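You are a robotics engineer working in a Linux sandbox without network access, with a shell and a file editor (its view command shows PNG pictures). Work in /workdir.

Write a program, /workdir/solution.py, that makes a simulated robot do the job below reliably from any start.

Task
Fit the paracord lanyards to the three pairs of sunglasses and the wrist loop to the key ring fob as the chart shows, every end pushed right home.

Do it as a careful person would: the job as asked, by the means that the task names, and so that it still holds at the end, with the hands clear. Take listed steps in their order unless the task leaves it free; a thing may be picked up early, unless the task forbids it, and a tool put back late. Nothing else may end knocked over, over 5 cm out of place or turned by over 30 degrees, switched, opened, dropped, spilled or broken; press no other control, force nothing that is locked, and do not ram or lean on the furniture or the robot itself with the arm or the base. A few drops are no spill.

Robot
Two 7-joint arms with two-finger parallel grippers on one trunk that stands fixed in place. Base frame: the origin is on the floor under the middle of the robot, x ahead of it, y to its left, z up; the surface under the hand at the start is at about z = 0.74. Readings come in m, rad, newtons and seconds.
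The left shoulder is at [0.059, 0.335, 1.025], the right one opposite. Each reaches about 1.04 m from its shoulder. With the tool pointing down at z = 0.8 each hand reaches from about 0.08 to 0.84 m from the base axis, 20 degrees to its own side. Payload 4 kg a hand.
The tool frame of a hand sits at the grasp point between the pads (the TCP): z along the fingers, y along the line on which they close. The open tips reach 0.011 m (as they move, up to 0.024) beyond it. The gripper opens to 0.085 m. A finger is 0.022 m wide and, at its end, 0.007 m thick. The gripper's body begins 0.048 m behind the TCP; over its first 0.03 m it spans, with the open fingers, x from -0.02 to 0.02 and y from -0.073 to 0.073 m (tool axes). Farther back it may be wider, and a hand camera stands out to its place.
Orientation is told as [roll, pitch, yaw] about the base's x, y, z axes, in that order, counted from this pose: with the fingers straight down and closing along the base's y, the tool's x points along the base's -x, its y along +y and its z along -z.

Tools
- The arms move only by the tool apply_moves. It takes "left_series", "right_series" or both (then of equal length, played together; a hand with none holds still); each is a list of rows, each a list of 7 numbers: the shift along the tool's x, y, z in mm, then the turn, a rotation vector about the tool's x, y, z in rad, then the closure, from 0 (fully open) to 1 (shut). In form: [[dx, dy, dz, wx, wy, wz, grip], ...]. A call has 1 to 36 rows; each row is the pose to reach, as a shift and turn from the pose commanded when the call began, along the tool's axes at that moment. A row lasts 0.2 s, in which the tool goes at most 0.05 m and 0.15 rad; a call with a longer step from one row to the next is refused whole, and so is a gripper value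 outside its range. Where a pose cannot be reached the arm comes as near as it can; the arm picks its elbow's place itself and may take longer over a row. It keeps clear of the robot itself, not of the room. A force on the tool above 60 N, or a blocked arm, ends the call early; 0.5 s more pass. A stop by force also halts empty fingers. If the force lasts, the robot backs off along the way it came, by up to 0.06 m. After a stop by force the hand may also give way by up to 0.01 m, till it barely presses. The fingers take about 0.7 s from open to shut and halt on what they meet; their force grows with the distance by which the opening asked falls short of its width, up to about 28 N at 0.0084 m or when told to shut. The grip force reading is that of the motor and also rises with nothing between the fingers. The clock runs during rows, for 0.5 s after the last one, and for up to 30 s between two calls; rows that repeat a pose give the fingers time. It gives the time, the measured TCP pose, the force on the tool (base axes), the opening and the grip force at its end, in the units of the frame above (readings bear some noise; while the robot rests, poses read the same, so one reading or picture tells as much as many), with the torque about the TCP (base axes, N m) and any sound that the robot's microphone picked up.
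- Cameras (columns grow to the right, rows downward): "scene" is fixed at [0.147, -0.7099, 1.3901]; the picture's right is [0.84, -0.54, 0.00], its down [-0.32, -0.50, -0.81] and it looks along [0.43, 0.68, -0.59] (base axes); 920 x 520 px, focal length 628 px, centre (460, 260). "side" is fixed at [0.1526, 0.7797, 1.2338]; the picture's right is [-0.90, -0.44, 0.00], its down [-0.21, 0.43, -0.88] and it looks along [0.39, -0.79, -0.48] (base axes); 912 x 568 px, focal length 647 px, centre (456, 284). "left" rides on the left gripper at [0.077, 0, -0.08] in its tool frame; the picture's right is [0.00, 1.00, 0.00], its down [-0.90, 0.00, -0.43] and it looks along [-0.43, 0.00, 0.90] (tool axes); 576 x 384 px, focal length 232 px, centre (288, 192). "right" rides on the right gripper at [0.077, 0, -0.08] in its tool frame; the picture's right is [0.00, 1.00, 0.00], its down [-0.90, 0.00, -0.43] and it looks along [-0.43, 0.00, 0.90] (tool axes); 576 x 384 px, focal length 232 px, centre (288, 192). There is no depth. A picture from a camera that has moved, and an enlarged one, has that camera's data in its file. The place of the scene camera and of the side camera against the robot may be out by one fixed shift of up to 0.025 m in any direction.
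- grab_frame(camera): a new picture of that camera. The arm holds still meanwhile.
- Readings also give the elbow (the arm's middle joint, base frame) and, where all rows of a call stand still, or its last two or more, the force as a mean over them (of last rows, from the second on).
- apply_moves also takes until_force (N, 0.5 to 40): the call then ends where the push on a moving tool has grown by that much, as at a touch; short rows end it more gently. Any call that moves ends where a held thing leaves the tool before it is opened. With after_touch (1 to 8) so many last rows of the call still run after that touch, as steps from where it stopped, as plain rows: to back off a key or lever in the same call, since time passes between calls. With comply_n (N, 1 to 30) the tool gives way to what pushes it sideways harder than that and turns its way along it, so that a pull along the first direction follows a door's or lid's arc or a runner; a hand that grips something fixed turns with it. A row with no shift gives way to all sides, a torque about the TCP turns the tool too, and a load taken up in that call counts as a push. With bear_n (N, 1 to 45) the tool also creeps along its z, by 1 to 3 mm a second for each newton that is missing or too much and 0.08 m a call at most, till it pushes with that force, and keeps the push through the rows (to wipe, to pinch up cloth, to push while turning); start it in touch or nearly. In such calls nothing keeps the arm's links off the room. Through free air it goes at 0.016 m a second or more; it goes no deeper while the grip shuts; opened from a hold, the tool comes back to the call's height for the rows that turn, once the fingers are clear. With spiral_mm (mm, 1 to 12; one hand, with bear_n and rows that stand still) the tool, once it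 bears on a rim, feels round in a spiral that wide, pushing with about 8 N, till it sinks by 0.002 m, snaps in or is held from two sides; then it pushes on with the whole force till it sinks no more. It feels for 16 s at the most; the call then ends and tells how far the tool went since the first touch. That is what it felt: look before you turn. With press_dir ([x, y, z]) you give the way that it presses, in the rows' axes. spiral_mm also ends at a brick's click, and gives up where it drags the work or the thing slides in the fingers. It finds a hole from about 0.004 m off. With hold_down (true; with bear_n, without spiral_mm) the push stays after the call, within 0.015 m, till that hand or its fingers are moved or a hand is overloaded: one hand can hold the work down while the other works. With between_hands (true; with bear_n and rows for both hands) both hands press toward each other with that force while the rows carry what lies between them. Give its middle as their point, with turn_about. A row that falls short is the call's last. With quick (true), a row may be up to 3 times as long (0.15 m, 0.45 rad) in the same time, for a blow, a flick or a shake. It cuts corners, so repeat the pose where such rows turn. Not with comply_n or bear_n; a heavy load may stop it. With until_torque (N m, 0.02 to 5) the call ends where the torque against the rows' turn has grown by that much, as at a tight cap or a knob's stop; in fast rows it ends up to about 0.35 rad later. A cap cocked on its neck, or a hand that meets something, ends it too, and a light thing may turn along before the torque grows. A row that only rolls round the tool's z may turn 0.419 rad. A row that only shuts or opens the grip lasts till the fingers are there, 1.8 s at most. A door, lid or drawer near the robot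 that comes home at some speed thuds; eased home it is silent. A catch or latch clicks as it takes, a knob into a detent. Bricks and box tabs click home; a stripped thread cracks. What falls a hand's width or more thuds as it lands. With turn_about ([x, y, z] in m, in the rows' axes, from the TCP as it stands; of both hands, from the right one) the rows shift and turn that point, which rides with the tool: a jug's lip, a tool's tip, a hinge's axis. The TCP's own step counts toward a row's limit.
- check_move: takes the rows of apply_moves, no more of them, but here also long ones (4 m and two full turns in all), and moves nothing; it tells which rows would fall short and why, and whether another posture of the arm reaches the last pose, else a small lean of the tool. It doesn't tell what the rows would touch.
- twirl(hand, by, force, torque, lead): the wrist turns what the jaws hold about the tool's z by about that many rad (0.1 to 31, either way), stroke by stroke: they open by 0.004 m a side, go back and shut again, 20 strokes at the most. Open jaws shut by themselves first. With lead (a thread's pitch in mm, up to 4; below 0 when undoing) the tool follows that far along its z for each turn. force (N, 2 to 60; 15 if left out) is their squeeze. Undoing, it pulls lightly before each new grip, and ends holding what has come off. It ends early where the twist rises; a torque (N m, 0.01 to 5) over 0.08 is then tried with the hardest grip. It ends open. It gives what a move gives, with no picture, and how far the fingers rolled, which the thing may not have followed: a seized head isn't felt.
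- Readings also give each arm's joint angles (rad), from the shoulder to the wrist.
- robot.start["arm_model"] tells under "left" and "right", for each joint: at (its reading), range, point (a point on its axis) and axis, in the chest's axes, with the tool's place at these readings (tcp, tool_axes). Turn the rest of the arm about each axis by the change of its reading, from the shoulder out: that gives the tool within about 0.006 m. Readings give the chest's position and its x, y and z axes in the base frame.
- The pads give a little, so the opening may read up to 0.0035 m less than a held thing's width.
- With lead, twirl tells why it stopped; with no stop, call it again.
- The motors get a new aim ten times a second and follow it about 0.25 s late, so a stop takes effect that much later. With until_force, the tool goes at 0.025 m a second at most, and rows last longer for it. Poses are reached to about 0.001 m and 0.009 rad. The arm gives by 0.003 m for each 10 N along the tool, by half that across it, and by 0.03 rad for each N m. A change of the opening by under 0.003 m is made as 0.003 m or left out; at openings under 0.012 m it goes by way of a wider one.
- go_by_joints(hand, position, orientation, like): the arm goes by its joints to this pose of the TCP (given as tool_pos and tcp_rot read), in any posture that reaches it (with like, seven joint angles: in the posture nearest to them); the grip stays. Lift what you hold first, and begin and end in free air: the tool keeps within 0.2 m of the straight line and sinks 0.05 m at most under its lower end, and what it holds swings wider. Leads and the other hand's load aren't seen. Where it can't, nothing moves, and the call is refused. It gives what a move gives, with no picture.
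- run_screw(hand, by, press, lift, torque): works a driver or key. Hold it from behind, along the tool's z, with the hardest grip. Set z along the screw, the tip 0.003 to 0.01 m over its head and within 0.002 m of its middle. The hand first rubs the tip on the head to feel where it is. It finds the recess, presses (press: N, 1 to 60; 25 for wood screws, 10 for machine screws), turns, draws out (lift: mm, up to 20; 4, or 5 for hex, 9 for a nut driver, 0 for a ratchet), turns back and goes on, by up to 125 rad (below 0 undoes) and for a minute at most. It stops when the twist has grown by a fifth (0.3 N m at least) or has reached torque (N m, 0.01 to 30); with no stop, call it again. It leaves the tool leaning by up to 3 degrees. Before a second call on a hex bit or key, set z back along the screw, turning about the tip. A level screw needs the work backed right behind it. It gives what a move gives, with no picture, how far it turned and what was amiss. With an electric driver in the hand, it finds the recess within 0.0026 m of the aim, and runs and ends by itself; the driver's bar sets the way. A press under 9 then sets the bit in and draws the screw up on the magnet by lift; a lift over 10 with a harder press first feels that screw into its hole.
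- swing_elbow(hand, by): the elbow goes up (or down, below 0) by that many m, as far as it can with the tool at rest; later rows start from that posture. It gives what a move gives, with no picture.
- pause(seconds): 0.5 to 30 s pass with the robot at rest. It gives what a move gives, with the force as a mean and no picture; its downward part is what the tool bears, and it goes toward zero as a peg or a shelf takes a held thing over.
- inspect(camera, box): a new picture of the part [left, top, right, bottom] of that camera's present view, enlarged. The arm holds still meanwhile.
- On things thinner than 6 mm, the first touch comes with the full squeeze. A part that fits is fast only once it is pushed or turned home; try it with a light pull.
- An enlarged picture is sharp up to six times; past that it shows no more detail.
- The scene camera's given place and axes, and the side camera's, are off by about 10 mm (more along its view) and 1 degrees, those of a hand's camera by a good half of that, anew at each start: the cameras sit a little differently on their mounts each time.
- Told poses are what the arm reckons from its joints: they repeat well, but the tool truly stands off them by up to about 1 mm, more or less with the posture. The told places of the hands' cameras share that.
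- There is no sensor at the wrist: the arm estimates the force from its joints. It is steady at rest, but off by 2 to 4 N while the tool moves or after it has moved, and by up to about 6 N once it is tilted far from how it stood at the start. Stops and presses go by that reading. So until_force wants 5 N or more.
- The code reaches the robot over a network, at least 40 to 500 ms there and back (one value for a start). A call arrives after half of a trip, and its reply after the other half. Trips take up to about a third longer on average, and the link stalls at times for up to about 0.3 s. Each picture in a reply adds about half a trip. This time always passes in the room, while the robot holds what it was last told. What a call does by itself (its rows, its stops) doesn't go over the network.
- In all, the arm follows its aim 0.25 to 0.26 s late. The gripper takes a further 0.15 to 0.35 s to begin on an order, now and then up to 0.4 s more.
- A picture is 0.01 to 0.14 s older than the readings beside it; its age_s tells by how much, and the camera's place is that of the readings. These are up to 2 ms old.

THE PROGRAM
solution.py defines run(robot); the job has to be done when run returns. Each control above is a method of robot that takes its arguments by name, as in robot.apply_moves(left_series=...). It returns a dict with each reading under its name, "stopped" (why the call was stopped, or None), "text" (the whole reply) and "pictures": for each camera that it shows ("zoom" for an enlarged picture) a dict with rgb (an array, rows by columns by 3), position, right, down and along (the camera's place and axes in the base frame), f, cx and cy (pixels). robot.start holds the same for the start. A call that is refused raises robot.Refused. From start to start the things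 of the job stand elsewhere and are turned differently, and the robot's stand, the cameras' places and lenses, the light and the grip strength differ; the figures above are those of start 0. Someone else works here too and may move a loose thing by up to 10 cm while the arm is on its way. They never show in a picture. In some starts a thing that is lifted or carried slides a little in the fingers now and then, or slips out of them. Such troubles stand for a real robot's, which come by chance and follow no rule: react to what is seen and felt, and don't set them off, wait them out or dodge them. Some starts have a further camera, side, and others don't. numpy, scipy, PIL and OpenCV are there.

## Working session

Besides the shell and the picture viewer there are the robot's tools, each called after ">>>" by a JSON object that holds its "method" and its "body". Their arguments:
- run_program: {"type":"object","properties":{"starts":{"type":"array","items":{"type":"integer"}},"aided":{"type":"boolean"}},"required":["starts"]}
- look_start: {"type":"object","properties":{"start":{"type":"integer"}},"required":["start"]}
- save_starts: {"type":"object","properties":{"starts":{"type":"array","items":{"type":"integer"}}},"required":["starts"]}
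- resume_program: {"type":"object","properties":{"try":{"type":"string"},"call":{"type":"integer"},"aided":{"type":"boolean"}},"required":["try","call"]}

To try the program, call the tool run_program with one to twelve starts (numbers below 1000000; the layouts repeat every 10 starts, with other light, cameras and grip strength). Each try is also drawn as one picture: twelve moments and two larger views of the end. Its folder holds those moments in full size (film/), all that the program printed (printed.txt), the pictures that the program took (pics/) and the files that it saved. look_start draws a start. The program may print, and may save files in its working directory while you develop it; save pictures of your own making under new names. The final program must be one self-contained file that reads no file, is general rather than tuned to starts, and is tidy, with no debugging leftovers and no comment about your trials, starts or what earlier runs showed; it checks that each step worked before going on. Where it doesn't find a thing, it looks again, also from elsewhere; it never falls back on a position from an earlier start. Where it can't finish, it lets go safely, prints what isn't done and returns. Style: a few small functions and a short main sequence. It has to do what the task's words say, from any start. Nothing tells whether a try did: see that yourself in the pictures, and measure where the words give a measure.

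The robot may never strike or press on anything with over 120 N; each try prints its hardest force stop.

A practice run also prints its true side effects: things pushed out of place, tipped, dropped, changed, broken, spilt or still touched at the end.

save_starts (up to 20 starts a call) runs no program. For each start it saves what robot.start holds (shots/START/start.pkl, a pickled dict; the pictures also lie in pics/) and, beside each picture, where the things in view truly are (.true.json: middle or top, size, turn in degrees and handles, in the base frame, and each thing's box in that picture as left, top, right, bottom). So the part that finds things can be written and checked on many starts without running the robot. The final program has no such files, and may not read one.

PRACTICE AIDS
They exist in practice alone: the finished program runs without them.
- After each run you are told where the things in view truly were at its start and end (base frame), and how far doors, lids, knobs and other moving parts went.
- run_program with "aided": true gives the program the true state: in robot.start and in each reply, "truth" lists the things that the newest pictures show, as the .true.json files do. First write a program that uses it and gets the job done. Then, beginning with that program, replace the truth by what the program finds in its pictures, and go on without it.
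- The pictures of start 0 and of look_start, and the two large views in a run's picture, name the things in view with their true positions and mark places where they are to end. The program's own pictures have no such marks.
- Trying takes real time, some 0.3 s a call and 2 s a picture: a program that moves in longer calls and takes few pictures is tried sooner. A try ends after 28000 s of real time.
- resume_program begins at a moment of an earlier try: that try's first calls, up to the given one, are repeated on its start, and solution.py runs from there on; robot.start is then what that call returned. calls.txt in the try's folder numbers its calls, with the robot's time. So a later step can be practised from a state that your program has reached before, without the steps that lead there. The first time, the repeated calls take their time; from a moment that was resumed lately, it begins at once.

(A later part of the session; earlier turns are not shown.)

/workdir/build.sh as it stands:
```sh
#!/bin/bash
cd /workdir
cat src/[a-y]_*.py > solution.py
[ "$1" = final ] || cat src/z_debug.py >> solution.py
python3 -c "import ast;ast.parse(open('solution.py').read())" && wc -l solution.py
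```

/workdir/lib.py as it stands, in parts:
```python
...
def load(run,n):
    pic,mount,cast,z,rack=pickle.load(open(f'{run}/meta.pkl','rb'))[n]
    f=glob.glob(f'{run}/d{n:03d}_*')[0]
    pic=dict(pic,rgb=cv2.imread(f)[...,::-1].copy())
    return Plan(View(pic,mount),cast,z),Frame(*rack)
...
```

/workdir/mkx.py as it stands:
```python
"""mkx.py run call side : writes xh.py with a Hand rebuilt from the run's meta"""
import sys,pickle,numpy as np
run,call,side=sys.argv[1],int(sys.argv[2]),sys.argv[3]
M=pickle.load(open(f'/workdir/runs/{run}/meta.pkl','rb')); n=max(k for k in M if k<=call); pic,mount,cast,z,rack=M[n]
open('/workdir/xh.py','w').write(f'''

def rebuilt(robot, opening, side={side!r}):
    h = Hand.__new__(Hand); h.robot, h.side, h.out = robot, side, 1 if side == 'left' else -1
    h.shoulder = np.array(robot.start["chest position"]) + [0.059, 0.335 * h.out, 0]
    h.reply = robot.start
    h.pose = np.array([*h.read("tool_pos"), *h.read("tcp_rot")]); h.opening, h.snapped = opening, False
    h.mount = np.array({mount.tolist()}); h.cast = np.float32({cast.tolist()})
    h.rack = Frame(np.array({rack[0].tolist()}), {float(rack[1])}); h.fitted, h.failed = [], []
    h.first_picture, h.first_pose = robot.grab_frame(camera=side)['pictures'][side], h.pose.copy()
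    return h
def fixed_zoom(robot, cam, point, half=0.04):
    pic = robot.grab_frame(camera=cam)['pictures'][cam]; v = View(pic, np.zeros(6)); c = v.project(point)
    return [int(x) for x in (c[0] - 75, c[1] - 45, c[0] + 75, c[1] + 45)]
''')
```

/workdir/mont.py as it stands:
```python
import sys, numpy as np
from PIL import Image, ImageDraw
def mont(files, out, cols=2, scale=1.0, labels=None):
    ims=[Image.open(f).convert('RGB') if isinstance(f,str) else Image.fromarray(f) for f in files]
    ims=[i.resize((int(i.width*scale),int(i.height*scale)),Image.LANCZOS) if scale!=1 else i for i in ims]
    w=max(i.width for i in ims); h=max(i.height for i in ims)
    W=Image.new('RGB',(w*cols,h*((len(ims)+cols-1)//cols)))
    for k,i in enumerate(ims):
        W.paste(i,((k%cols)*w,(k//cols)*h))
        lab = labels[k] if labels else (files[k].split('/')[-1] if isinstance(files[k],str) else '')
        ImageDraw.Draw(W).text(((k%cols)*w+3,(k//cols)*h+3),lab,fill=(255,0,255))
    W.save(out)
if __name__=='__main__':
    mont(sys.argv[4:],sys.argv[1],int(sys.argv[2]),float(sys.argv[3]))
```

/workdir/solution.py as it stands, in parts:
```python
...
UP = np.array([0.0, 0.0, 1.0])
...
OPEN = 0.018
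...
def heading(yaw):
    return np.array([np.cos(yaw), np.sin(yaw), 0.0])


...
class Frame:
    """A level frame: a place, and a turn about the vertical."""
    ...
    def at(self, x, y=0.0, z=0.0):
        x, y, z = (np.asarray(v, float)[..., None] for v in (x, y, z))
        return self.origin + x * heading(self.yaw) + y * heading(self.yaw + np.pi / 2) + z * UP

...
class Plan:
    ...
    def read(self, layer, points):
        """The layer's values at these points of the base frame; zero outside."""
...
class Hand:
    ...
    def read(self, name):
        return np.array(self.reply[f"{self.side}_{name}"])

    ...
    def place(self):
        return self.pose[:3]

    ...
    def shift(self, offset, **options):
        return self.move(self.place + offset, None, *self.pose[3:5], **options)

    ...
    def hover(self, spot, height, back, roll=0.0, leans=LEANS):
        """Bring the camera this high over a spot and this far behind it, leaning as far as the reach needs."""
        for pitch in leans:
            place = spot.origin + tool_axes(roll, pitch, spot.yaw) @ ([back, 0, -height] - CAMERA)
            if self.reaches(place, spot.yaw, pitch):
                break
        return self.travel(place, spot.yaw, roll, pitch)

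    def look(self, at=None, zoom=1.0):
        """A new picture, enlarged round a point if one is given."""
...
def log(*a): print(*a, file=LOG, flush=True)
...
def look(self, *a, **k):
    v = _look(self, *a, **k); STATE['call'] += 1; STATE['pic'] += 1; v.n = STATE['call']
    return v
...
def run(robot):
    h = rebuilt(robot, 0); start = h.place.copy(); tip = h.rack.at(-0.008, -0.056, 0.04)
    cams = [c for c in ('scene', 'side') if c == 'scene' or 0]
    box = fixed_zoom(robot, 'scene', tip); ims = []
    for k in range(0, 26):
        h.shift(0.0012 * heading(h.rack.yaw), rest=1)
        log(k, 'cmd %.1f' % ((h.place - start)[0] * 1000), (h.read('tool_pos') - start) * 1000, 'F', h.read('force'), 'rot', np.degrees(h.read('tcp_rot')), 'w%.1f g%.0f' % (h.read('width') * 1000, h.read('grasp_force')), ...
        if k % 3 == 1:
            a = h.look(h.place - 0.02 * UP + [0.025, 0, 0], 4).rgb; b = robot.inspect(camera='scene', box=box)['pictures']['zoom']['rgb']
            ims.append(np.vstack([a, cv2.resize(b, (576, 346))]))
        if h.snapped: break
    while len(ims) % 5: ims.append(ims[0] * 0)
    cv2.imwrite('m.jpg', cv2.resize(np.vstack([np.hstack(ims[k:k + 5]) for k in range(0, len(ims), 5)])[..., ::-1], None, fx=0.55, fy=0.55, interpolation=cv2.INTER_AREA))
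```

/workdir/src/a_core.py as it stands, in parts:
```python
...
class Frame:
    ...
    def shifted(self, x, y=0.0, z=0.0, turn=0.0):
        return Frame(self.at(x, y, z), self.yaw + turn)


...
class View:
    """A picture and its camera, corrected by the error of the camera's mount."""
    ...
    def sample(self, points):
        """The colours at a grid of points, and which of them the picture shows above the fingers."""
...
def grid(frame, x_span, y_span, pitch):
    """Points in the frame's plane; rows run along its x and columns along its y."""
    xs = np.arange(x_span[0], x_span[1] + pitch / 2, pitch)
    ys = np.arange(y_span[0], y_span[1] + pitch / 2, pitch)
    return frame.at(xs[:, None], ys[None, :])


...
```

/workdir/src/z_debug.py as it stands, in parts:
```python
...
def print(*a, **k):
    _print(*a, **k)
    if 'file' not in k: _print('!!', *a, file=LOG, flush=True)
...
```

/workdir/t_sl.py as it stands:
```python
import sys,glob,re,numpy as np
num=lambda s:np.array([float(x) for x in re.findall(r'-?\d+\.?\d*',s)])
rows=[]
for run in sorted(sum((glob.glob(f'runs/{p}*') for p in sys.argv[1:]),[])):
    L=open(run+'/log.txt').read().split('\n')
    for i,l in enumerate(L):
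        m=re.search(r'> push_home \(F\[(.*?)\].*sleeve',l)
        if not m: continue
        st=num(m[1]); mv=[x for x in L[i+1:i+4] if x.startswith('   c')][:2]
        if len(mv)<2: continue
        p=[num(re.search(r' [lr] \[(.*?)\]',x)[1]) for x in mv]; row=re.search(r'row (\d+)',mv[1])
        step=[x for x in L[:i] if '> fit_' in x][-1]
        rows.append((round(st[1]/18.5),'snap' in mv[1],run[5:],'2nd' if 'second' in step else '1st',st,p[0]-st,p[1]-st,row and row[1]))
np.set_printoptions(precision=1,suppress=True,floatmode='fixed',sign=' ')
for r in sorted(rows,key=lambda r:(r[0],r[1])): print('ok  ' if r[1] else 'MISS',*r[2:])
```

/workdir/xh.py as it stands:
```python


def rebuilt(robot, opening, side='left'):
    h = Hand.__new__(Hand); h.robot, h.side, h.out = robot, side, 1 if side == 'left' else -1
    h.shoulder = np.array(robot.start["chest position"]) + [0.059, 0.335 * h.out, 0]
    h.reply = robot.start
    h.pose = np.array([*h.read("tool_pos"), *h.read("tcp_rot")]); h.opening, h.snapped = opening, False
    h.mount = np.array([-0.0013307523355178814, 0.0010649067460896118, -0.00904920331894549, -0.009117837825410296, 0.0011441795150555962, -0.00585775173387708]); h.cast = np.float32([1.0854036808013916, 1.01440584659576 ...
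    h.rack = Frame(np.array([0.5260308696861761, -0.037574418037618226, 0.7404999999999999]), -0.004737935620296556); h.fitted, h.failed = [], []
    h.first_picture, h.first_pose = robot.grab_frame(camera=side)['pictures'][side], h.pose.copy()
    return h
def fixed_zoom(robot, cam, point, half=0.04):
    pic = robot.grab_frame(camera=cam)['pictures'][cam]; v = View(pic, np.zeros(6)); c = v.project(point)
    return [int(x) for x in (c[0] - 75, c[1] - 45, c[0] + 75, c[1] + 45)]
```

```bash
cd /workdir; python3 t_sl.py 026 030 | cut -c1-120
```

```text
MISS 030_start107 2nd [ -38.5 -201.2   59.5] [ 0.7 -0.6  0.4] [20.9 -0.1 -0.1] 22
MISS 030_start111 2nd [ -38.0 -198.2   60.1] [-0.4  0.2  0.4] [26.4  0.4 -0.6] 29
ok   026_start18 2nd [ -37.7 -198.0   59.9] [-0.4 -0.8  0.1] [23.6 -2.4 -1.0] 26
ok   026_start24 2nd [ -37.6 -198.6   60.1] [ 0.8  0.1 -0.1] [29.2 -5.9 -1.1] 30
ok   026_start35 1st [ -37.8 -198.0   59.2] [-0.4 -0.5 -0.2] [30.0 -6.1 -1.7] 29
ok   026_start6 2nd [ -38.3 -197.8   59.8] [ 0.1 -1.0 -0.1] [28.2 -6.4 -1.7] 29
ok   030_start110 2nd [ -37.5 -199.5   59.4] [ 0.6  0.3  0.6] [25.1 -5.2 -2.3] 27
ok   030_start111 2nd [ -27.5 -210.6   59.3] [-0.1 -0.4 -0.1] [20.7  0.2 -0.9] 25
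ok   030_start117 2nd [ -37.6 -197.8   59.5] [ 0.2 -0.5  0.2] [28.2 -6.6 -1.4] 29
ok   030_start126 2nd [ -37.9 -197.8   59.5] [ 0.4 -0.8  0.6] [28.9 -5.3 -1.1] 29
ok   030_start129 2nd [ -38.6 -198.2   59.5] [ 0.5  0.1  0.3] [27.4 -6.9 -1.8] 28
ok   030_start132 2nd [ -37.5 -198.2   58.6] [ 0.8  1.0  0.4] [25.7 -5.1 -1.5] 28
ok   030_start133 2nd [ -37.4 -198.3   59.9] [ 0.7  0.2  0.1] [27.6 -6.6 -2.0] 29
ok   026_start18 2nd [-34.1 -91.3  59.6] [ 0.2  0.0 -0.2] [26.6  4.5 -0.6] 30
ok   026_start24 2nd [-34.0 -92.2  59.4] [ 0.1 -0.3 -0.3] [28.1  4.8 -1.1] 32
ok   026_start35 2nd [-34.5 -92.1  60.0] [-0.5  0.7 -0.2] [28.2  5.0 -0.3] 31
ok   026_start6 2nd [-33.8 -92.5  59.5] [-0.4 -0.2  0.0] [27.8  4.8 -0.5] 32
ok   030_start107 2nd [-34.1 -91.8  59.4] [ 0.5  0.0 -0.5] [27.6  5.1 -0.5] 29
ok   030_start110 2nd [-34.6 -92.2  60.1] [ 0.0 -0.2  0.2] [27.3  3.9 -1.1] 30
ok   030_start111 2nd [-34.4 -92.5  60.3] [ 1.7 -0.1 -0.2] [27.0  4.2 -1.0] 28
ok   030_start117 2nd [-34.3 -91.7  59.7] [-0.2 -0.5  0.5] [27.6  5.3 -0.7] 30
ok   030_start126 2nd [-34.1 -91.9  58.9] [ 0.2  0.3  0.4] [27.1  5.4 -0.4] 31
ok   030_start129 2nd [-34.8 -92.1  59.4] [ 0.4 -0.4  0.1] [26.2  4.2 -0.7] 29
ok   030_start132 2nd [-34.1 -92.1  59.5] [ 0.5  0.0  0.4] [26.9  5.3 -0.8] 30
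ok   030_start133 2nd [-34.0 -92.4  59.3] [ 0.8  0.4  0.2] [27.2  4.2 -1.7] 31
MISS 030_start129 2nd [-27.3 -65.0  59.1] [-0.2 -0.2 -0.8] [15.7 -1.0 -0.7] 21
MISS 030_start129 2nd [-23.9 -68.2  59.1] [ 0.6  0.1 -0.4] [16.8  0.9 -0.9] 22
MISS 030_start129 2nd [-22.5 -68.9  59.4] [ 0.5 -0.8 -0.2] [14.8  1.1 -0.8] 20
MISS 030_start129 2nd [-22.4 -68.8  59.5] [ 0.3 -0.6 -0.7] [14.9  1.1 -0.8] 20
MISS 030_start129 2nd [-22.4 -68.5  59.9] [ 1.1  0.1 -0.3] [15.7  0.9 -0.6] 22
MISS 030_start129 2nd [-34.1 -56.4  60.1] [ 0.5  0.1  0.3] [12.9 -3.0 -1.5] 21
ok   026_start18 2nd [-33.8 -56.1  60.0] [ 0.6  0.2  0.2] [27.8 -5.4 -0.6] 30
ok   026_start24 2nd [-33.5 -55.7  60.0] [ 0.8  0.1  0.1] [27.4 -4.4 -1.1] 32
ok   026_start35 2nd [-33.5 -56.5  59.7] [-0.4 -0.2 -0.2] [28.1 -4.8 -1.0] 31
ok   026_start6 2nd [-33.6 -55.9  60.1] [ 0.2  0.2 -0.4] [28.0 -5.4 -1.0] 31
ok   030_start107 2nd [-33.2 -56.1  59.4] [ 1.1  0.1  0.3] [27.4 -4.9 -1.1] 31
ok   030_start110 2nd [-33.9 -56.1  58.6] [ 1.4 -0.6  0.2] [26.2 -4.5 -1.9] 32
ok   030_start111 1st [-33.8 -55.6  59.8] [ 1.1  0.4 -0.2] [27.6 -4.2 -0.8] 32
ok   030_start117 2nd [-33.5 -55.8  59.9] [ 0.7 -0.3  0.1] [26.9 -5.0 -1.6] 30
ok   030_start126 2nd [-35.1 -56.7  59.8] [ 0.4 -0.3  0.1] [27.4 -4.2 -0.7] 30
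ok   030_start132 2nd [-34.0 -55.9  59.5] [ 1.0  0.3  0.0] [27.5 -4.0 -0.7] 31
ok   030_start133 2nd [-33.3 -56.3  59.6] [ 0.7 -0.4  0.4] [26.2 -5.6 -0.9] 30
ok   026_start18 2nd [-38.6  50.2  59.4] [ 0.1 -0.1 -0.1] [29.1  6.0 -1.6] 29
ok   026_start24 2nd [-38.4  50.3  59.8] [-0.4 -0.1 -0.5] [28.5  6.6 -1.9] 30
ok   026_start35 2nd [-38.8  49.8  59.2] [ 0.2 -0.3  0.3] [27.3  4.7 -1.5] 28
ok   026_start6 2nd [-39.4  50.2  59.9] [-0.8 -0.1  0.3] [28.3  4.8 -2.1] 30
ok   030_start107 2nd [-39.4  49.2  60.3] [-0.3  0.2  0.6] [24.9  4.0 -1.6] 26
ok   030_start110 2nd [-38.9  49.9  59.8] [ 0.0  0.0  0.2] [27.2  6.3 -2.0] 29
ok   030_start111 2nd [-39.2  49.5  59.3] [ 0.2 -0.2  0.1] [22.6  3.9 -1.8] 25
ok   030_start117 2nd [-39.6  49.4  59.5] [ 1.0  0.8  0.4] [25.7  4.5 -2.0] 26
ok   030_start126 2nd [-39.9  49.6  60.1] [-0.1 -0.3  0.1] [28.3  5.4 -1.7] 29
ok   030_start132 2nd [-39.2  49.5  59.9] [ 1.1  0.0  0.0] [26.6  6.4 -1.7] 28
ok   030_start133 2nd [-38.9  49.9  59.5] [ 0.7  0.1 -0.2] [28.6  5.7 -2.0] 31
MISS 030_start117 2nd [-34.6  92.2  60.0] [-0.1  0.0  0.0] [15.6 -3.8 -3.7] 23
MISS 030_start132 2nd [-34.9  92.1  60.0] [-0.4  0.0  0.3] [23.5 -1.0  0.1] 28
ok   026_start18 2nd [-34.5  92.2  59.8] [ 0.8  0.0 -0.4] [28.3 -5.4 -0.8] 30
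ok   026_start24 1st [-34.8  91.7  59.5] [ 0.6  0.1 -0.4] [28.0 -3.9 -1.4] 29
ok   026_start35 2nd [-34.5  91.6  59.5] [ 0.0 -0.4  0.9] [28.3 -5.2 -0.4] 31
ok   026_start6 2nd [-34.6  92.6  59.9] [ 0.9  0.4 -0.3] [28.0 -5.9 -1.1] 29
ok   030_start107 2nd [-34.6  92.2  59.8] [-0.1  0.8  0.0] [28.1 -4.2 -1.0] 31
ok   030_start110 2nd [-34.9  91.8  59.1] [-0.2 -0.5 -0.1] [26.3 -4.2 -1.6] 30
ok   030_start111 2nd [-34.9  91.4  59.5] [-0.3  0.5  0.4] [25.1 -3.5 -0.8] 30
ok   030_start126 2nd [-35.7  92.1  59.5] [ 0.7 -0.4  0.6] [28.2 -4.5 -0.6] 29
ok   030_start129 2nd [-34.9  91.8  59.4] [ 1.4  0.3  0.1] [26.9 -3.8 -0.9] 30
ok   030_start133 1st [-35.1  91.6  59.5] [-0.4  0.7  0.2] [24.8 -3.3 -0.9] 29
MISS 026_start18 2nd [-39.1 198.3  59.5] [ 0.3  0.0 -0.3] [26.6 -0.2 -0.4] 29
ok   026_start18 2nd [-29.3 211.0  59.5] [ 0.4  0.2 -0.2] [21.2 -0.9 -0.9] 25
ok   026_start24 1st [-38.8 198.5  59.5] [ 0.2 -0.7  0.1] [28.6  6.2 -1.8] 30
ok   026_start35 2nd [-39.1 198.0  59.3] [-0.6 -0.7 -0.2] [28.6  5.9 -1.5] 28
ok   026_start6 2nd [-38.9 198.5  59.2] [ 0.2  0.1 -0.4] [29.8  6.3 -1.7] 31
ok   030_start107 2nd [-39.7 197.8  59.4] [ 0.8  0.2  0.0] [27.3  6.1 -2.6] 27
ok   030_start110 2nd [-38.8 198.2  59.4] [ 1.0 -0.4 -0.4] [27.0  6.8 -1.4] 29
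ok   030_start111 2nd [-39.2 198.2  59.7] [ 0.4  0.1  0.1] [26.1  6.1 -1.8] 28
ok   030_start126 2nd [-39.5 198.0  60.0] [ 1.4  0.3  0.4] [29.1  6.3 -1.5] 29
ok   030_start129 2nd [-39.2 197.9  59.6] [ 0.2  0.6 -0.2] [25.8  6.4 -1.8] 27
ok   030_start133 2nd [-37.7 200.3  59.6] [ 1.0  0.5 -0.1] [25.8  3.7 -1.0] 28
```

```bash
cd /workdir; cat > x.py <<'EOF'

def run(robot):
    h = rebuilt(robot, 0); start = h.place.copy(); tip = h.rack.at(-0.008, -0.056, 0.04)
    r = rebuilt(robot, OPEN, 'right'); r.mount = np.zeros(6); r.opening = 0.003
    r.hover(Frame(tip, 0.0), 0.24, 0.06, 1.15, leans=[0.0])
    ims = []
    for k in range(0, 8):
        if k: h.shift([0, .005, .002, .002, .002, .003, .004, .005][k] * heading(h.rack.yaw), step=0.0014, rest=1)
        log(k, 'cmd %.1f' % ((h.place - start)[0] * 1000), (h.read('tool_pos') - start) * 1000, 'F', h.read('force'), 'rot', np.degrees(h.read('tcp_rot')), h.snapped)
        a = h.look(h.place - 0.02 * UP + [0.025, 0, 0], 6).rgb; b = r.look(tip + [0.005, 0, 0], 8).rgb
        ims.append(np.vstack([a, np.rot90(b, -1)[:, :].transpose(0, 1, 2)[96:480, :].repeat(1, 0)[:, :384] if 0 else b]))
    cv2.imwrite('m.jpg', cv2.resize(np.vstack([np.hstack(ims[k:k + 4]) for k in range(0, len(ims), 4)])[..., ::-1], None, fx=0.7, fy=0.7, interpolation=cv2.INTER_AREA))
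EOF
python3 mkx.py 030_start129 80 left; ./build.sh; cat xh.py x.py >> solution.py
```

```text
1122 solution.py
```

>>> {"method": "resume_program", "body": {"try": "030_start129", "call": 80}}

```text
start 129: the program ran to its end; ended at 172 s after 26 calls; force stops 0; side effects: blue cord r b is still touched; picture: runs/032_start129/film.png
truly, at the start (base frame, m): orange lanyard cord middle [0.603, 0.33, 0.743]; orange cord sleeve middle [0.753, 0.319, 0.746], turned -93.0 degrees; orange cord plug middle [0.454, 0.336, 0.746], turned -93.0 degrees; orange lanyard cord middle [0.624, 0.291, 0.743]; orange cord plug middle [0.475, 0.305, 0.746], turned -96.0 degrees; orange cord sleeve middle [0.773, 0.274, 0.746], turned -96.0 degrees; blue lanyard cord middle [0.667, 0.238, 0.744]; blue cord sleeve middle [0.807, 0.213, 0.746], turned -95.0 degrees; blue cord plug middle [0.531, 0.246, 0.746], turned -89.0 degrees; blue lanyard cord middle [0.61, 0.224, 0.743]; blue cord plug middle [0.462, 0.214, 0.746], turned -87.0 degrees; blue cord sleeve middle [0.759, 0.232, 0.746], turned -85.0 degrees; green lanyard cord middle [0.61, -0.382, 0.747]; green cord sleeve middle [0.697, -0.375, 0.746], turned -82.0 degrees; green cord plug middle [0.505, -0.363, 0.746], turned -94.0 degrees; green lanyard cord middle [0.543, -0.359, 0.743]
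truly, at the end (base frame, m): orange lanyard cord middle [0.603, 0.33, 0.743]; orange cord sleeve middle [0.753, 0.319, 0.746], turned -93.0 degrees; orange cord plug middle [0.454, 0.336, 0.746], turned -93.0 degrees; orange lanyard cord middle [0.624, 0.291, 0.743]; orange cord plug middle [0.475, 0.305, 0.746], turned -96.0 degrees; orange cord sleeve middle [0.773, 0.274, 0.746], turned -96.0 degrees; blue lanyard cord middle [0.667, 0.233, 0.743]; blue cord sleeve middle [0.806, 0.213, 0.746], turned -95.0 degrees; blue cord plug middle [0.531, 0.246, 0.746], turned -89.0 degrees; blue lanyard cord middle [0.453, -0.063, 0.752]; blue cord plug middle [0.521, -0.05, 0.76], turned 90.0 degrees; blue cord sleeve middle [0.514, -0.097, 0.78], turned -4.0 degrees; green lanyard cord middle [0.61, -0.382, 0.747]; green cord sleeve middle [0.697, -0.375, 0.746], turned -82.0 degrees; green cord plug middle [0.505, -0.363, 0.746], turned -94.0 degrees; green lanyard cord middle [0.543, -0.359, 0.743]
```

```bash
cd /workdir; grep cmd runs/032_start129/log.txt
```

```text
0 cmd 0.0 [0. 0. 0.] F [-2.1 -0.7  0.2] rot [-0.1 -0.1 -0.4] False
1 cmd 5.0 [ 4.9 -0.3 -0.4] F [-1.6 -0.6 -0.9] rot [-0.1 -0.1 -0.5] False
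2 cmd 7.0 [ 7.1 -0.4 -0.7] F [ 0.2 -0.4 -0.3] rot [-0.1 -0.1 -0.4] False
3 cmd 9.0 [ 9.5 -0.4 -0.3] F [-0.2 -1.3 -1.9] rot [-0.1 -0.1 -0.4] False
4 cmd 11.0 [11.3  0.  -0.5] F [ 0.5 -2.1 -2. ] rot [-0.1 -0.1 -0.5] False
5 cmd 14.0 [12.6 -0.9 -0.4] F [-2.6 -4.5 -1.4] rot [-0.2  0.1 -0.6] False
6 cmd 18.0 [15.9 -1.8 -0.4] F [-4.  -4.5 -2.3] rot [-0.2  0.2 -0.7] False
7 cmd 23.0 [18.1 -2.6 -0.6] F [-7.1 -6.2 -2. ] rot [-0.3  0.4 -0.9] False
```

View /workdir/runs/032_start129/m.jpg

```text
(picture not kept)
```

```bash
cd /workdir; grep -n "see_socket" runs/030_start129/log.txt | head -9 | cut -c1-120; sed -n 221,224p runs/030_start129/calls.txt; cat > x.py <<'EOF'

def run(robot):
    h = rebuilt(robot, 0); start = h.place.copy(); tip = h.rack.at(0.003, -0.068, 0.04)
    r = rebuilt(robot, OPEN, 'right'); r.mount = np.zeros(6); r.opening = 0.003
    r.hover(Frame(tip, 0.0), 0.24, 0.06, 1.15, leans=[0.0])
    ims = []
    for k, d in enumerate([0, 5, 3, 4, 6, 6, 3, 3, 3, 3, 3, 3]):
        if k: h.shift(d / 1000 * heading(h.rack.yaw), step=0.0014, rest=1)
        log(k, 'cmd %.1f' % ((h.place - start)[0] * 1000), (h.read('tool_pos') - start) * 1000, 'F', h.read('force'), 'rot', np.degrees(h.read('tcp_rot')), h.snapped)
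        if k in (0, 1, 2, 3, 4, 5, 7) or h.snapped or k == 11:
            a = h.look(h.place - 0.02 * UP + [0.025, 0, 0], 6).rgb; b = r.look(tip + [0.005, 0, 0], 8).rgb
            ims.append(np.vstack([a, b]))
        if h.snapped: break
    while len(ims) % 4: ims.append(ims[0] * 0)
    cv2.imwrite('m.jpg', cv2.resize(np.vstack([np.hstack(ims[k:k + 4]) for k in range(0, len(ims), 4)])[..., ::-1], None, fx=0.7, fy=0.7, interpolation=cv2.INTER_AREA))
EOF
python3 mkx.py 030_start129 223 left; ./build.sh; cat xh.py x.py >> solution.py
```

```text
15:c40 < see_socket F[  0.  -12.4  20.3]0
25:c70 < see_socket F[ -8.1 -56.4  40. ]0
35:c95 < see_socket F[ -1.3 -65.   40. ]0
46:c120 < see_socket F[  2.1 -68.2  40. ]0
65:c155 < see_socket F[  3.5 -68.9  40. ]0
78:c184 < see_socket F[  3.6 -68.8  40. ]0
91:c213 < see_socket F[  3.6 -68.5  40. ]0
110:c254 < see_socket F[  0.  135.7  20.3]0
122:c284 < see_socket F[-8.9 91.8 40. ]0
221 390.3 s apply_moves
222 392.4 s apply_moves
223 392.8 s inspect
224 398.3 s apply_moves
1122 solution.py
```

>>> {"method": "resume_program", "body": {"try": "030_start129", "call": 223}}

```text
start 129: the program ran to its end; ended at 425 s after 30 calls; force stops 0; side effects: blue cord r b is still touched; picture: runs/033_start129/film.png
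truly, at the start (base frame, m): orange lanyard cord middle [0.603, 0.33, 0.743]; orange cord sleeve middle [0.753, 0.319, 0.746], turned -93.0 degrees; orange cord plug middle [0.454, 0.336, 0.746], turned -93.0 degrees; orange lanyard cord middle [0.624, 0.291, 0.743]; orange cord plug middle [0.475, 0.305, 0.746], turned -96.0 degrees; orange cord sleeve middle [0.773, 0.274, 0.746], turned -96.0 degrees; blue lanyard cord middle [0.667, 0.238, 0.744]; blue cord sleeve middle [0.807, 0.213, 0.746], turned -95.0 degrees; blue cord plug middle [0.531, 0.246, 0.746], turned -89.0 degrees; blue lanyard cord middle [0.61, 0.224, 0.743]; blue cord plug middle [0.462, 0.214, 0.746], turned -87.0 degrees; blue cord sleeve middle [0.759, 0.232, 0.746], turned -85.0 degrees; green lanyard cord middle [0.61, -0.382, 0.747]; green cord sleeve middle [0.697, -0.375, 0.746], turned -82.0 degrees; green cord plug middle [0.505, -0.363, 0.746], turned -94.0 degrees; green lanyard cord middle [0.543, -0.359, 0.743]
truly, at the end (base frame, m): orange lanyard cord middle [0.603, 0.33, 0.743]; orange cord sleeve middle [0.753, 0.319, 0.746], turned -93.0 degrees; orange cord plug middle [0.454, 0.336, 0.746], turned -93.0 degrees; orange lanyard cord middle [0.624, 0.291, 0.743]; orange cord plug middle [0.475, 0.305, 0.746], turned -96.0 degrees; orange cord sleeve middle [0.773, 0.274, 0.746], turned -96.0 degrees; blue lanyard cord middle [0.667, 0.233, 0.743]; blue cord sleeve middle [0.806, 0.213, 0.746], turned -95.0 degrees; blue cord plug middle [0.531, 0.246, 0.746], turned -89.0 degrees; blue lanyard cord middle [0.457, -0.081, 0.751]; blue cord plug middle [0.521, -0.05, 0.76], turned 90.0 degrees; blue cord sleeve middle [0.524, -0.106, 0.778], turned 173.0 degrees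; green lanyard cord middle [0.61, -0.382, 0.747]; green cord sleeve middle [0.697, -0.375, 0.746], turned -82.0 degrees; green cord plug middle [0.505, -0.363, 0.746], turned -94.0 degrees; green lanyard cord middle [0.543, -0.359, 0.743]
```

```bash
cd /workdir; grep cmd runs/033_start129/log.txt
```

```text
0 cmd 0.0 [0. 0. 0.] F [-1.5  1.  -1.8] rot [ 0.   0.1 -0.4] False
1 cmd 5.0 [ 4.3 -0.1 -0.6] F [ 0.3  0.9 -2.1] rot [ 0.   0.1 -0.4] False
2 cmd 8.0 [ 7.6 -0.1 -0.8] F [ 0.  -0.4 -2.1] rot [ 0.   0.1 -0.4] False
3 cmd 12.0 [ 8.9  0.7 -1.1] F [-3.1  1.8 -2.1] rot [ 0.2  0.4 -0.4] False
4 cmd 18.0 [12.3  0.6 -1.4] F [-8.6  3.4 -1.4] rot [ 0.3  0.8 -0.6] False
5 cmd 24.0 [14.4  0.5 -1.1] F [-14.4   4.6   0.3] rot [ 0.5  1.1 -0.6] False
6 cmd 27.0 [15.1  0.4 -1.1] F [-18.6   6.4   2.3] rot [ 0.6  1.4 -0.7] False
7 cmd 30.0 [15.9  0.2 -0.9] F [-22.    8.2   3.7] rot [ 0.8  1.7 -0.7] False
8 cmd 33.0 [16.5  0.1 -0.9] F [-25.1   8.5   4.2] rot [ 0.8  1.9 -0.8] False
9 cmd 36.0 [17.2  0.  -1.3] F [-29.9   9.7   4.4] rot [ 0.9  2.2 -0.8] False
10 cmd 39.0 [18.4 -0.3 -2.1] F [-32.3   9.8   3.5] rot [ 0.9  2.4 -0.9] False
11 cmd 42.0 [19.8 -0.1 -2.5] F [-35.8  11.    3.7] rot [ 1.   2.7 -1. ] False
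```

View /workdir/runs/033_start129/m.jpg

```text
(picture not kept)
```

```bash
cd /workdir; cat lib.py | head -40; cat > t_off.py <<'EOF'
import sys,glob,re,pickle
exec(open('lib.py').read())
np.set_printoptions(precision=1,suppress=True,floatmode='fixed',sign=' ')
tiles=[]
for run in sorted(glob.glob('runs/026*')+glob.glob('runs/030*')):
    H=pickle.load(open(run+'/held.pkl','rb')); L=open(run+'/log.txt').read().split('\n'); out=[]
    for i,l in enumerate(L):
        m=re.search(r'c(\d+) > push_home \(F\[(.*?)\].*, (\w+) (\w+) sleeve',l)
        if not m: continue
        n=int(m[1])+2; f=glob.glob(f'{run}/h{n:03d}_push*.jpg')
        if not f or n not in H: continue
        mv=[x for x in L[i+1:i+4] if x.startswith('   c')][:2]; ok='snap' in mv[1]
        pic,mount,cast,end,rot=H[n]; pic=dict(pic,rgb=cv2.imread(f[0])[...,::-1]); v=View(pic,mount)
        mouth=Frame(end[0],end[1]).shifted(0.033)
        img=v.sample(grid(mouth,(-0.004,0.022),(-0.009,0.009),0.0001))[0]/cast
        g=img.max(2); ys=np.linspace(-9,9,g.shape[1])
        prof=g[50:75].mean(0); lvl=np.percentile(g[105:130,30:150],60); dark=np.clip((0.55*lvl-prof)/(0.25*lvl),0,1)
        c=90; lo=c; hi=c
        while lo>0 and dark[lo]>0.5: lo-=1
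        while hi<180 and dark[hi]>0.5: hi+=1
        sc=(ys[lo]+ys[hi])/2
        lg=np.log(img[135:165]+12).mean(0); bg=np.median(np.r_[lg[32:48],lg[132:148]],0); d=np.linalg.norm(lg-bg,axis=1); w=np.clip((d/np.percentile(d[60:120],70)-0.35)/0.3,0,1)*(abs(ys)<5.2)
        tc=(w*ys).sum()/w.sum()
        out.append(f"{'ok  ' if ok else 'MISS'} {m[3][0]}{m[4][0]} s{sc:+.1f}(w{ys[hi]-ys[lo]:.0f}) t{tc:+.1f} d{tc-sc:+.1f}")
        if not ok and len(tiles)<16:
            t=np.ascontiguousarray(img.clip(0,255).astype(np.uint8)[...,::-1]); cv2.line(t,(int(90+sc*10),0),(int(90+sc*10),100),(0,255,0)); cv2.line(t,(int(90+tc*10),110),(int(90+tc*10),200),(255,0,255)); tiles.append(t)
    print(run[5:],' | '.join(out))
while len(tiles)%6: tiles.append(tiles[0]*0)
cv2.imwrite('v/m.png',np.vstack([np.hstack(tiles[k:k+6]) for k in range(0,len(tiles),6)]))
EOF
python3 t_off.py
```

```text
import glob,pickle,json,sys,time
exec(''.join(open(f).read() for f in sorted(glob.glob('/workdir/src/[a-y]_*.py'))))
from mont import mont
np.set_printoptions(precision=1, suppress=True, linewidth=170)
def load(run,n):
    pic,mount,cast,z,rack=pickle.load(open(f'{run}/meta.pkl','rb'))[n]
    f=glob.glob(f'{run}/d{n:03d}_*')[0]
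    pic=dict(pic,rgb=cv2.imread(f)[...,::-1].copy())
    return Plan(View(pic,mount),cast,z),Frame(*rack)
def draw(plan,ends):
    im=plan.view.rgb.copy()
    for e in ends:
        o=np.array(OUTLINE[e.kind]); o=np.vstack([o,o[::-1]*[1,-1]])
        px=plan.view.project(e.frame.at(o[:,0],o[:,1]))
        cv2.polylines(im,[(px*16).astype(np.int32)],True,(255,0,255),1,cv2.LINE_AA,4)
        cv2.putText(im,f'{e.colour[0]}{e.kind[0]}{e.score:.2f}',tuple(px[0].astype(int)+[8,0]),0,0.5,(255,255,0),1)
    return im
def old_plans(keys=('survey','close')):
    M=pickle.load(open('/workdir/v/mounts.pkl','rb'))
    for (s,c),m in M.items():
        D=pickle.load(open(f'/workdir/runs/009_start{s}/data.pkl','rb')); d=D[c]
        for key in keys:
            for k,p in enumerate(d[key]): yield f'{s}{c[0]}{key[0]}{k}',Plan(View(p,m),d['cast'],0.746),[t for t in D['truth'] if 'size' in t]

import os,types
def old_module(d='src_026'):
    m=types.ModuleType('old'); sys.modules['old']=m; exec(''.join(open(f).read() for f in sorted(glob.glob(f'/workdir/{d}/[a-y]_*.py'))),m.__dict__); return m
_casts={}
def shots(pattern,runs='02[1-6]'):
    for run in sorted(glob.glob(f'/workdir/runs/{runs}_*')):
        if not os.path.exists(run+'/meta.pkl'): continue
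        M=pickle.load(open(run+'/meta.pkl','rb'))
        for f in sorted(glob.glob(run+'/d*_add.jpg')):
            n=int(f.split('/')[-1][1:4]); key=(run,tuple(M[n][2]))
            if key not in _casts: _casts[key]=colour_cast(cv2.imread(f)[...,::-1])
        for f in sorted(glob.glob(f'{run}/d*_{pattern}.jpg')):
            n=int(f.split('/')[-1][1:4]); pic,mount,cast,z,rack=M[n]
            yield f'{run[14:]}:{n}',dict(pic,rgb=cv2.imread(f)[...,::-1].copy()),mount,_casts[run,tuple(cast)],z,Frame(*rack)
def gained(pic,g): return dict(pic,rgb=np.clip(pic['rgb']*float(g),0,255).astype(np.uint8))
026_start18 
026_start24 
026_start35 
026_start6 
030_start107 ok   rb s-0.3(w10) t-0.0 d+0.3 | ok   lb s-0.5(w10) t+0.2 d+0.7 | ok   ro s-0.8(w8) t-0.7 d+0.1 | ok   lo s-0.6(w10) t+0.5 d+1.1 | ok   lg s-1.3(w9) t-0.5 d+0.8 | MISS rg s-0.8(w8) t+0.2 d+1.1
030_start110 ok   rb s-0.5(w12) t+0.1 d+0.6 | ok   lb s-0.2(w10) t+0.5 d+0.8 | ok   ro s-0.4(w11) t+0.4 d+0.8 | ok   lo s-0.5(w10) t+0.5 d+1.0 | ok   lg s+0.6(w10) t+0.2 d-0.4 | ok   rg s+0.5(w11) t-1.1 d-1.6
030_start111 ok   rb s-0.7(w9) t-0.6 d+0.2 | ok   lb s-0.3(w11) t+1.5 d+1.8 | ok   ro s-0.5(w12) t-0.2 d+0.3 | ok   lo s-0.5(w10) t+0.4 d+0.9 | ok   lg s+0.6(w10) t+0.5 d-0.1 | MISS rg s+0.4(w11) t-0.6 d-1.0 | ok   rg s+0.8(w10) t+1.5 d+0.7
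030_start117 ok   rb s+1.4(w15) t-0.1 d-1.5 | ok   lb s+1.7(w15) t-0.1 d-1.8 | MISS ro s-0.7(w6) t-0.0 d+0.7 | ok   lg s-1.0(w9) t+0.1 d+1.1 | ok   rg s-0.5(w10) t-0.2 d+0.4
030_start126 ok   rb s-0.3(w9) t+0.9 d+1.3 | ok   lb s-0.3(w8) t+1.0 d+1.3 | ok   ro s-0.3(w8) t+0.3 d+0.7 | ok   lo s-0.1(w9) t+0.4 d+0.6 | ok   lg s-0.8(w9) t+0.0 d+0.8 | ok   rg s-0.5(w6) t+0.8 d+1.3
030_start129 MISS rb s-0.8(w11) t+0.2 d+1.0 | MISS rb s-0.9(w10) t+0.9 d+1.9 | MISS rb s-1.0(w8) t+0.8 d+1.8 | MISS rb s-1.2(w9) t+1.9 d+3.1 | MISS rb s-0.8(w10) t+1.5 d+2.3 | MISS rb s-0.9(w9) t+1.4 d+2.3 | ok   ro s-1.0(w9) t-0.2 d+0.8 | ok   lo s-1.0(w10) t-0.1 d+0.9 | ok   lg s+1.0(w13) t+0.4 d-0.6 | ok   rg s+2.0(w14) t-0.5 d-2.5
030_start132 ok   rb s-1.0(w10) t-0.5 d+0.6 | ok   lb s-0.6(w11) t+0.4 d+1.0 | MISS ro s-1.0(w11) t-0.1 d+0.9 | ok   lg s-0.7(w10) t+0.4 d+1.1 | ok   rg s-0.6(w11) t-1.3 d-0.7
030_start133 ok   rb s+1.3(w10) t-0.3 d-1.6 | ok   lb s+1.2(w10) t-0.2 d-1.4 | ok   ro s+1.5(w9) t-0.6 d-2.1 | ok   lo s+1.4(w10) t-0.7 d-2.1 | ok   lg s+0.3(w11) t-0.1 d-0.4 | ok   rg s+0.5(w9) t-0.7 d-1.1
```

View /workdir/v/m.png

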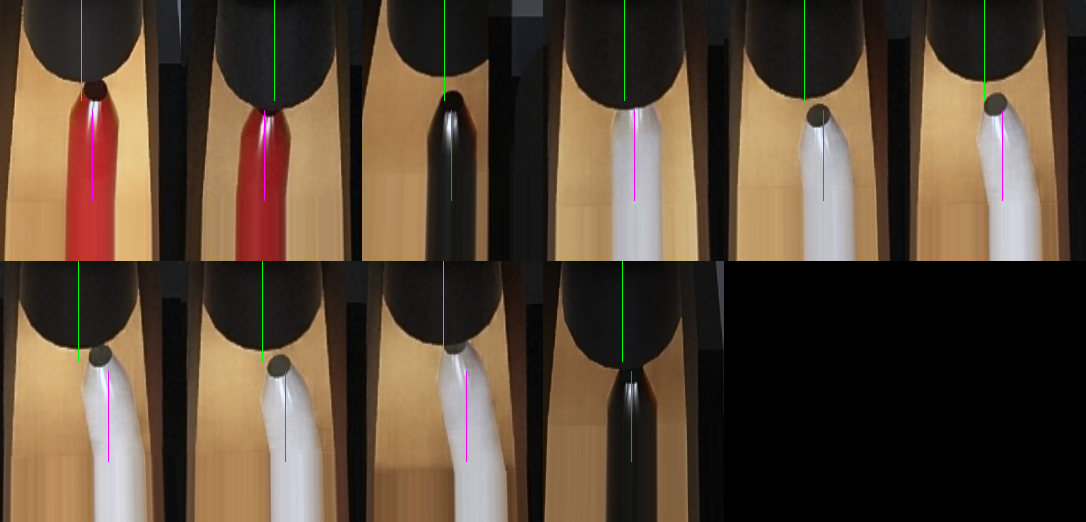

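```bash
cd /workdir; cat > t_off.py <<'EOF'
import sys,glob,re,pickle
exec(open('lib.py').read())
tiles=[]
def meas(run,H,n,f):
    pic,mount,cast,end,rot=H[n]; pic=dict(pic,rgb=cv2.imread(f)[...,::-1]); v=View(pic,mount)
    img=v.sample(grid(Frame(end[0],end[1]),(-0.012,0.048),(-0.009,0.009),0.0002))[0]/cast
    return img,end
for run in sorted(glob.glob('runs/030*')):
    H=pickle.load(open(run+'/held.pkl','rb')); L=open(run+'/log.txt').read().split('\n'); out=[]
    for i,l in enumerate(L):
        m=re.search(r'c(\d+) > push_home \(F\[(.*?)\].*, (\w+) (\w+) sleeve',l)
        if not m: continue
        n=int(m[1])+2; f=glob.glob(f'{run}/h{n:03d}_push*.jpg')
        if not f or n not in H: continue
        mv=[x for x in L[i+1:i+4] if x.startswith('   c')][:2]; ok='snap' in mv[1]
        img,end=meas(run,H,n,f[0])
        t=np.ascontiguousarray((255*(img.clip(0,255)/255)**0.6).astype(np.uint8)[...,::-1])
        for r in (60,60+165+31): cv2.line(t,(0,r),(12,r),(0,255,0)); cv2.line(t,(78,r),(90,r),(0,255,0))
        cv2.putText(t,f"{run[-3:]}{m[3][0]}{m[4][0]}",(2,120),0,0.5,(255,255,255) if ok else (0,0,255),1)
        if run[-3:] in sys.argv[1:]: tiles.append(t)
while len(tiles)%17: tiles.append(tiles[0]*0)
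cv2.imwrite('v/m.png',np.vstack([np.hstack(tiles[k:k+17]) for k in range(0,len(tiles),17)]))
EOF
python3 t_off.py 107 110 111 117 126 129 132 133
```

```text
(no output)
```

View /workdir/v/m.png

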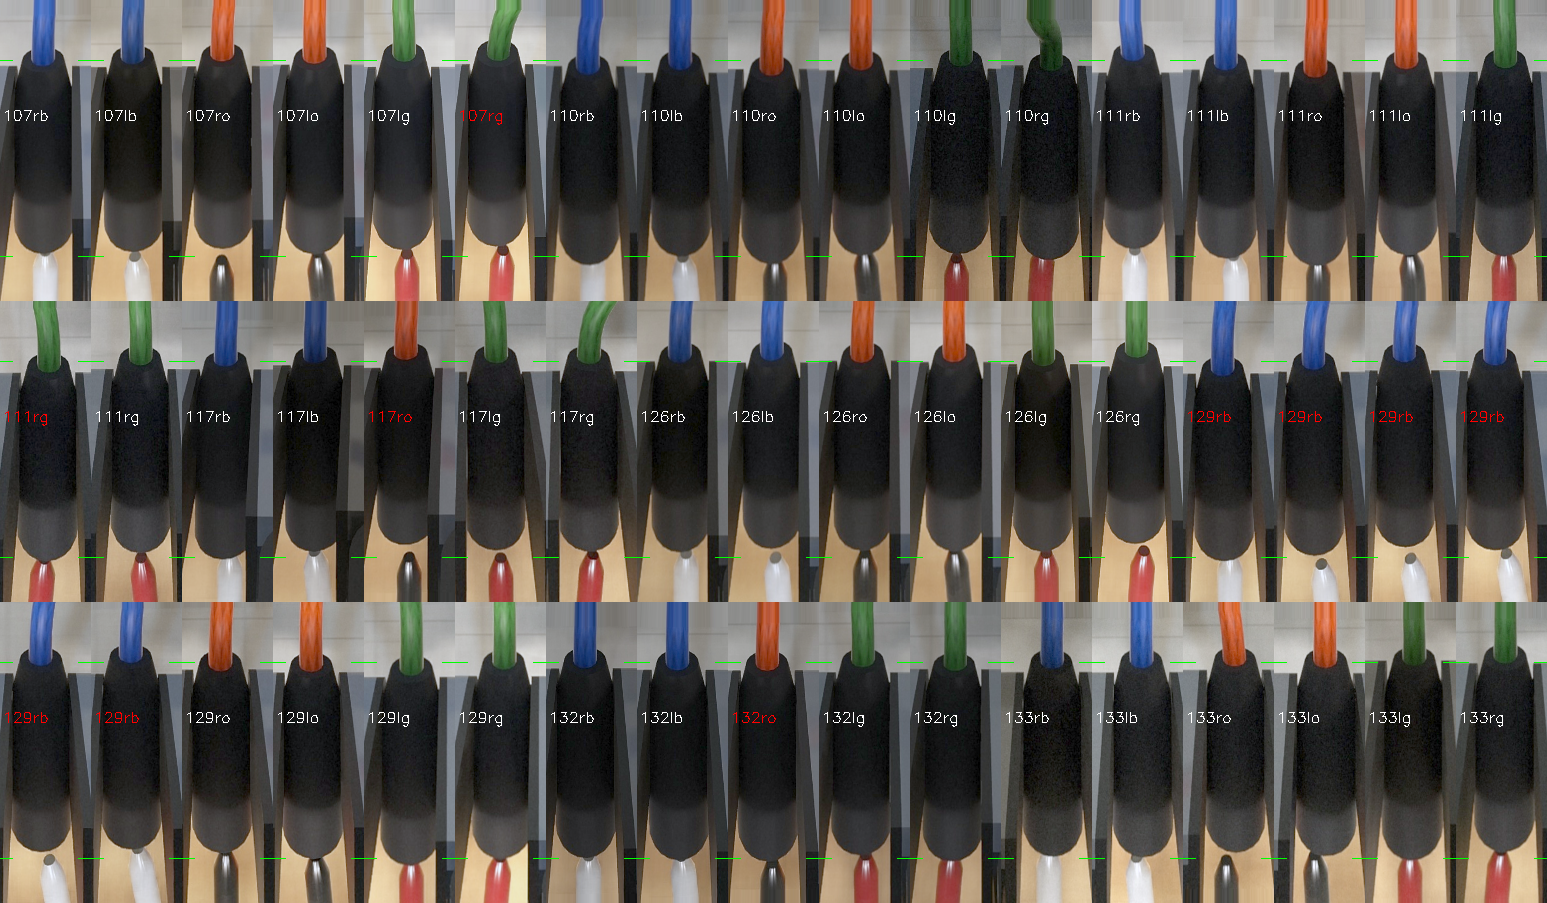

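```bash
cd /workdir; ls runs/030_start129/pics | head -30; ls runs/030_start129/pics | wc -l; cat runs/030_start129/pics/$(ls runs/030_start129/pics | grep json | sed -n 6p) | head -c 600
```

```text
000_left.json
000_left.png
000_right.json
000_right.png
000_scene.json
000_scene.png
000_side.json
000_side.png
005_left.json
005_left.png
008_left.json
008_left.png
010_left.json
010_left.png
013_left.json
013_left.png
015_left.json
015_left.png
017_left.json
017_left.png
020_left.json
020_left.png
023_left.json
023_left.png
025_left.json
025_left.png
029_zoom.json
029_zoom.png
035_zoom.json
035_zoom.png
286
{"position": [0.4753, 0.1198, 1.1591], "right": [-0.0057, 1.0, 0.0021], "down": [0.9033, 0.0043, 0.4292], "along": [0.4292, 0.0043, -0.9033], "f": 232.5, "cx": 288.0, "cy": 192.0, "age_s": 0.104}
```

```bash
cd /workdir; cat > t_fing.py <<'EOF'
import glob,cv2,numpy as np
rows=[]
for run in ('030_start129','030_start133','030_start110'):
    fs=sorted(glob.glob(f'runs/{run}/pics/0[0-2]?_left.png'))[-6:]
    ims=np.array([cv2.imread(f) for f in fs])[:,200:330,238:338]
    rows.append(np.hstack([cv2.resize(i,None,fx=2,fy=2,interpolation=cv2.INTER_CUBIC) for i in [*ims,np.median(ims,0).astype(np.uint8),ims.max(0)]]))
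cv2.imwrite('v/m.png',np.vstack(rows))
EOF
python3 t_fing.py
```

```text
(no output)
```

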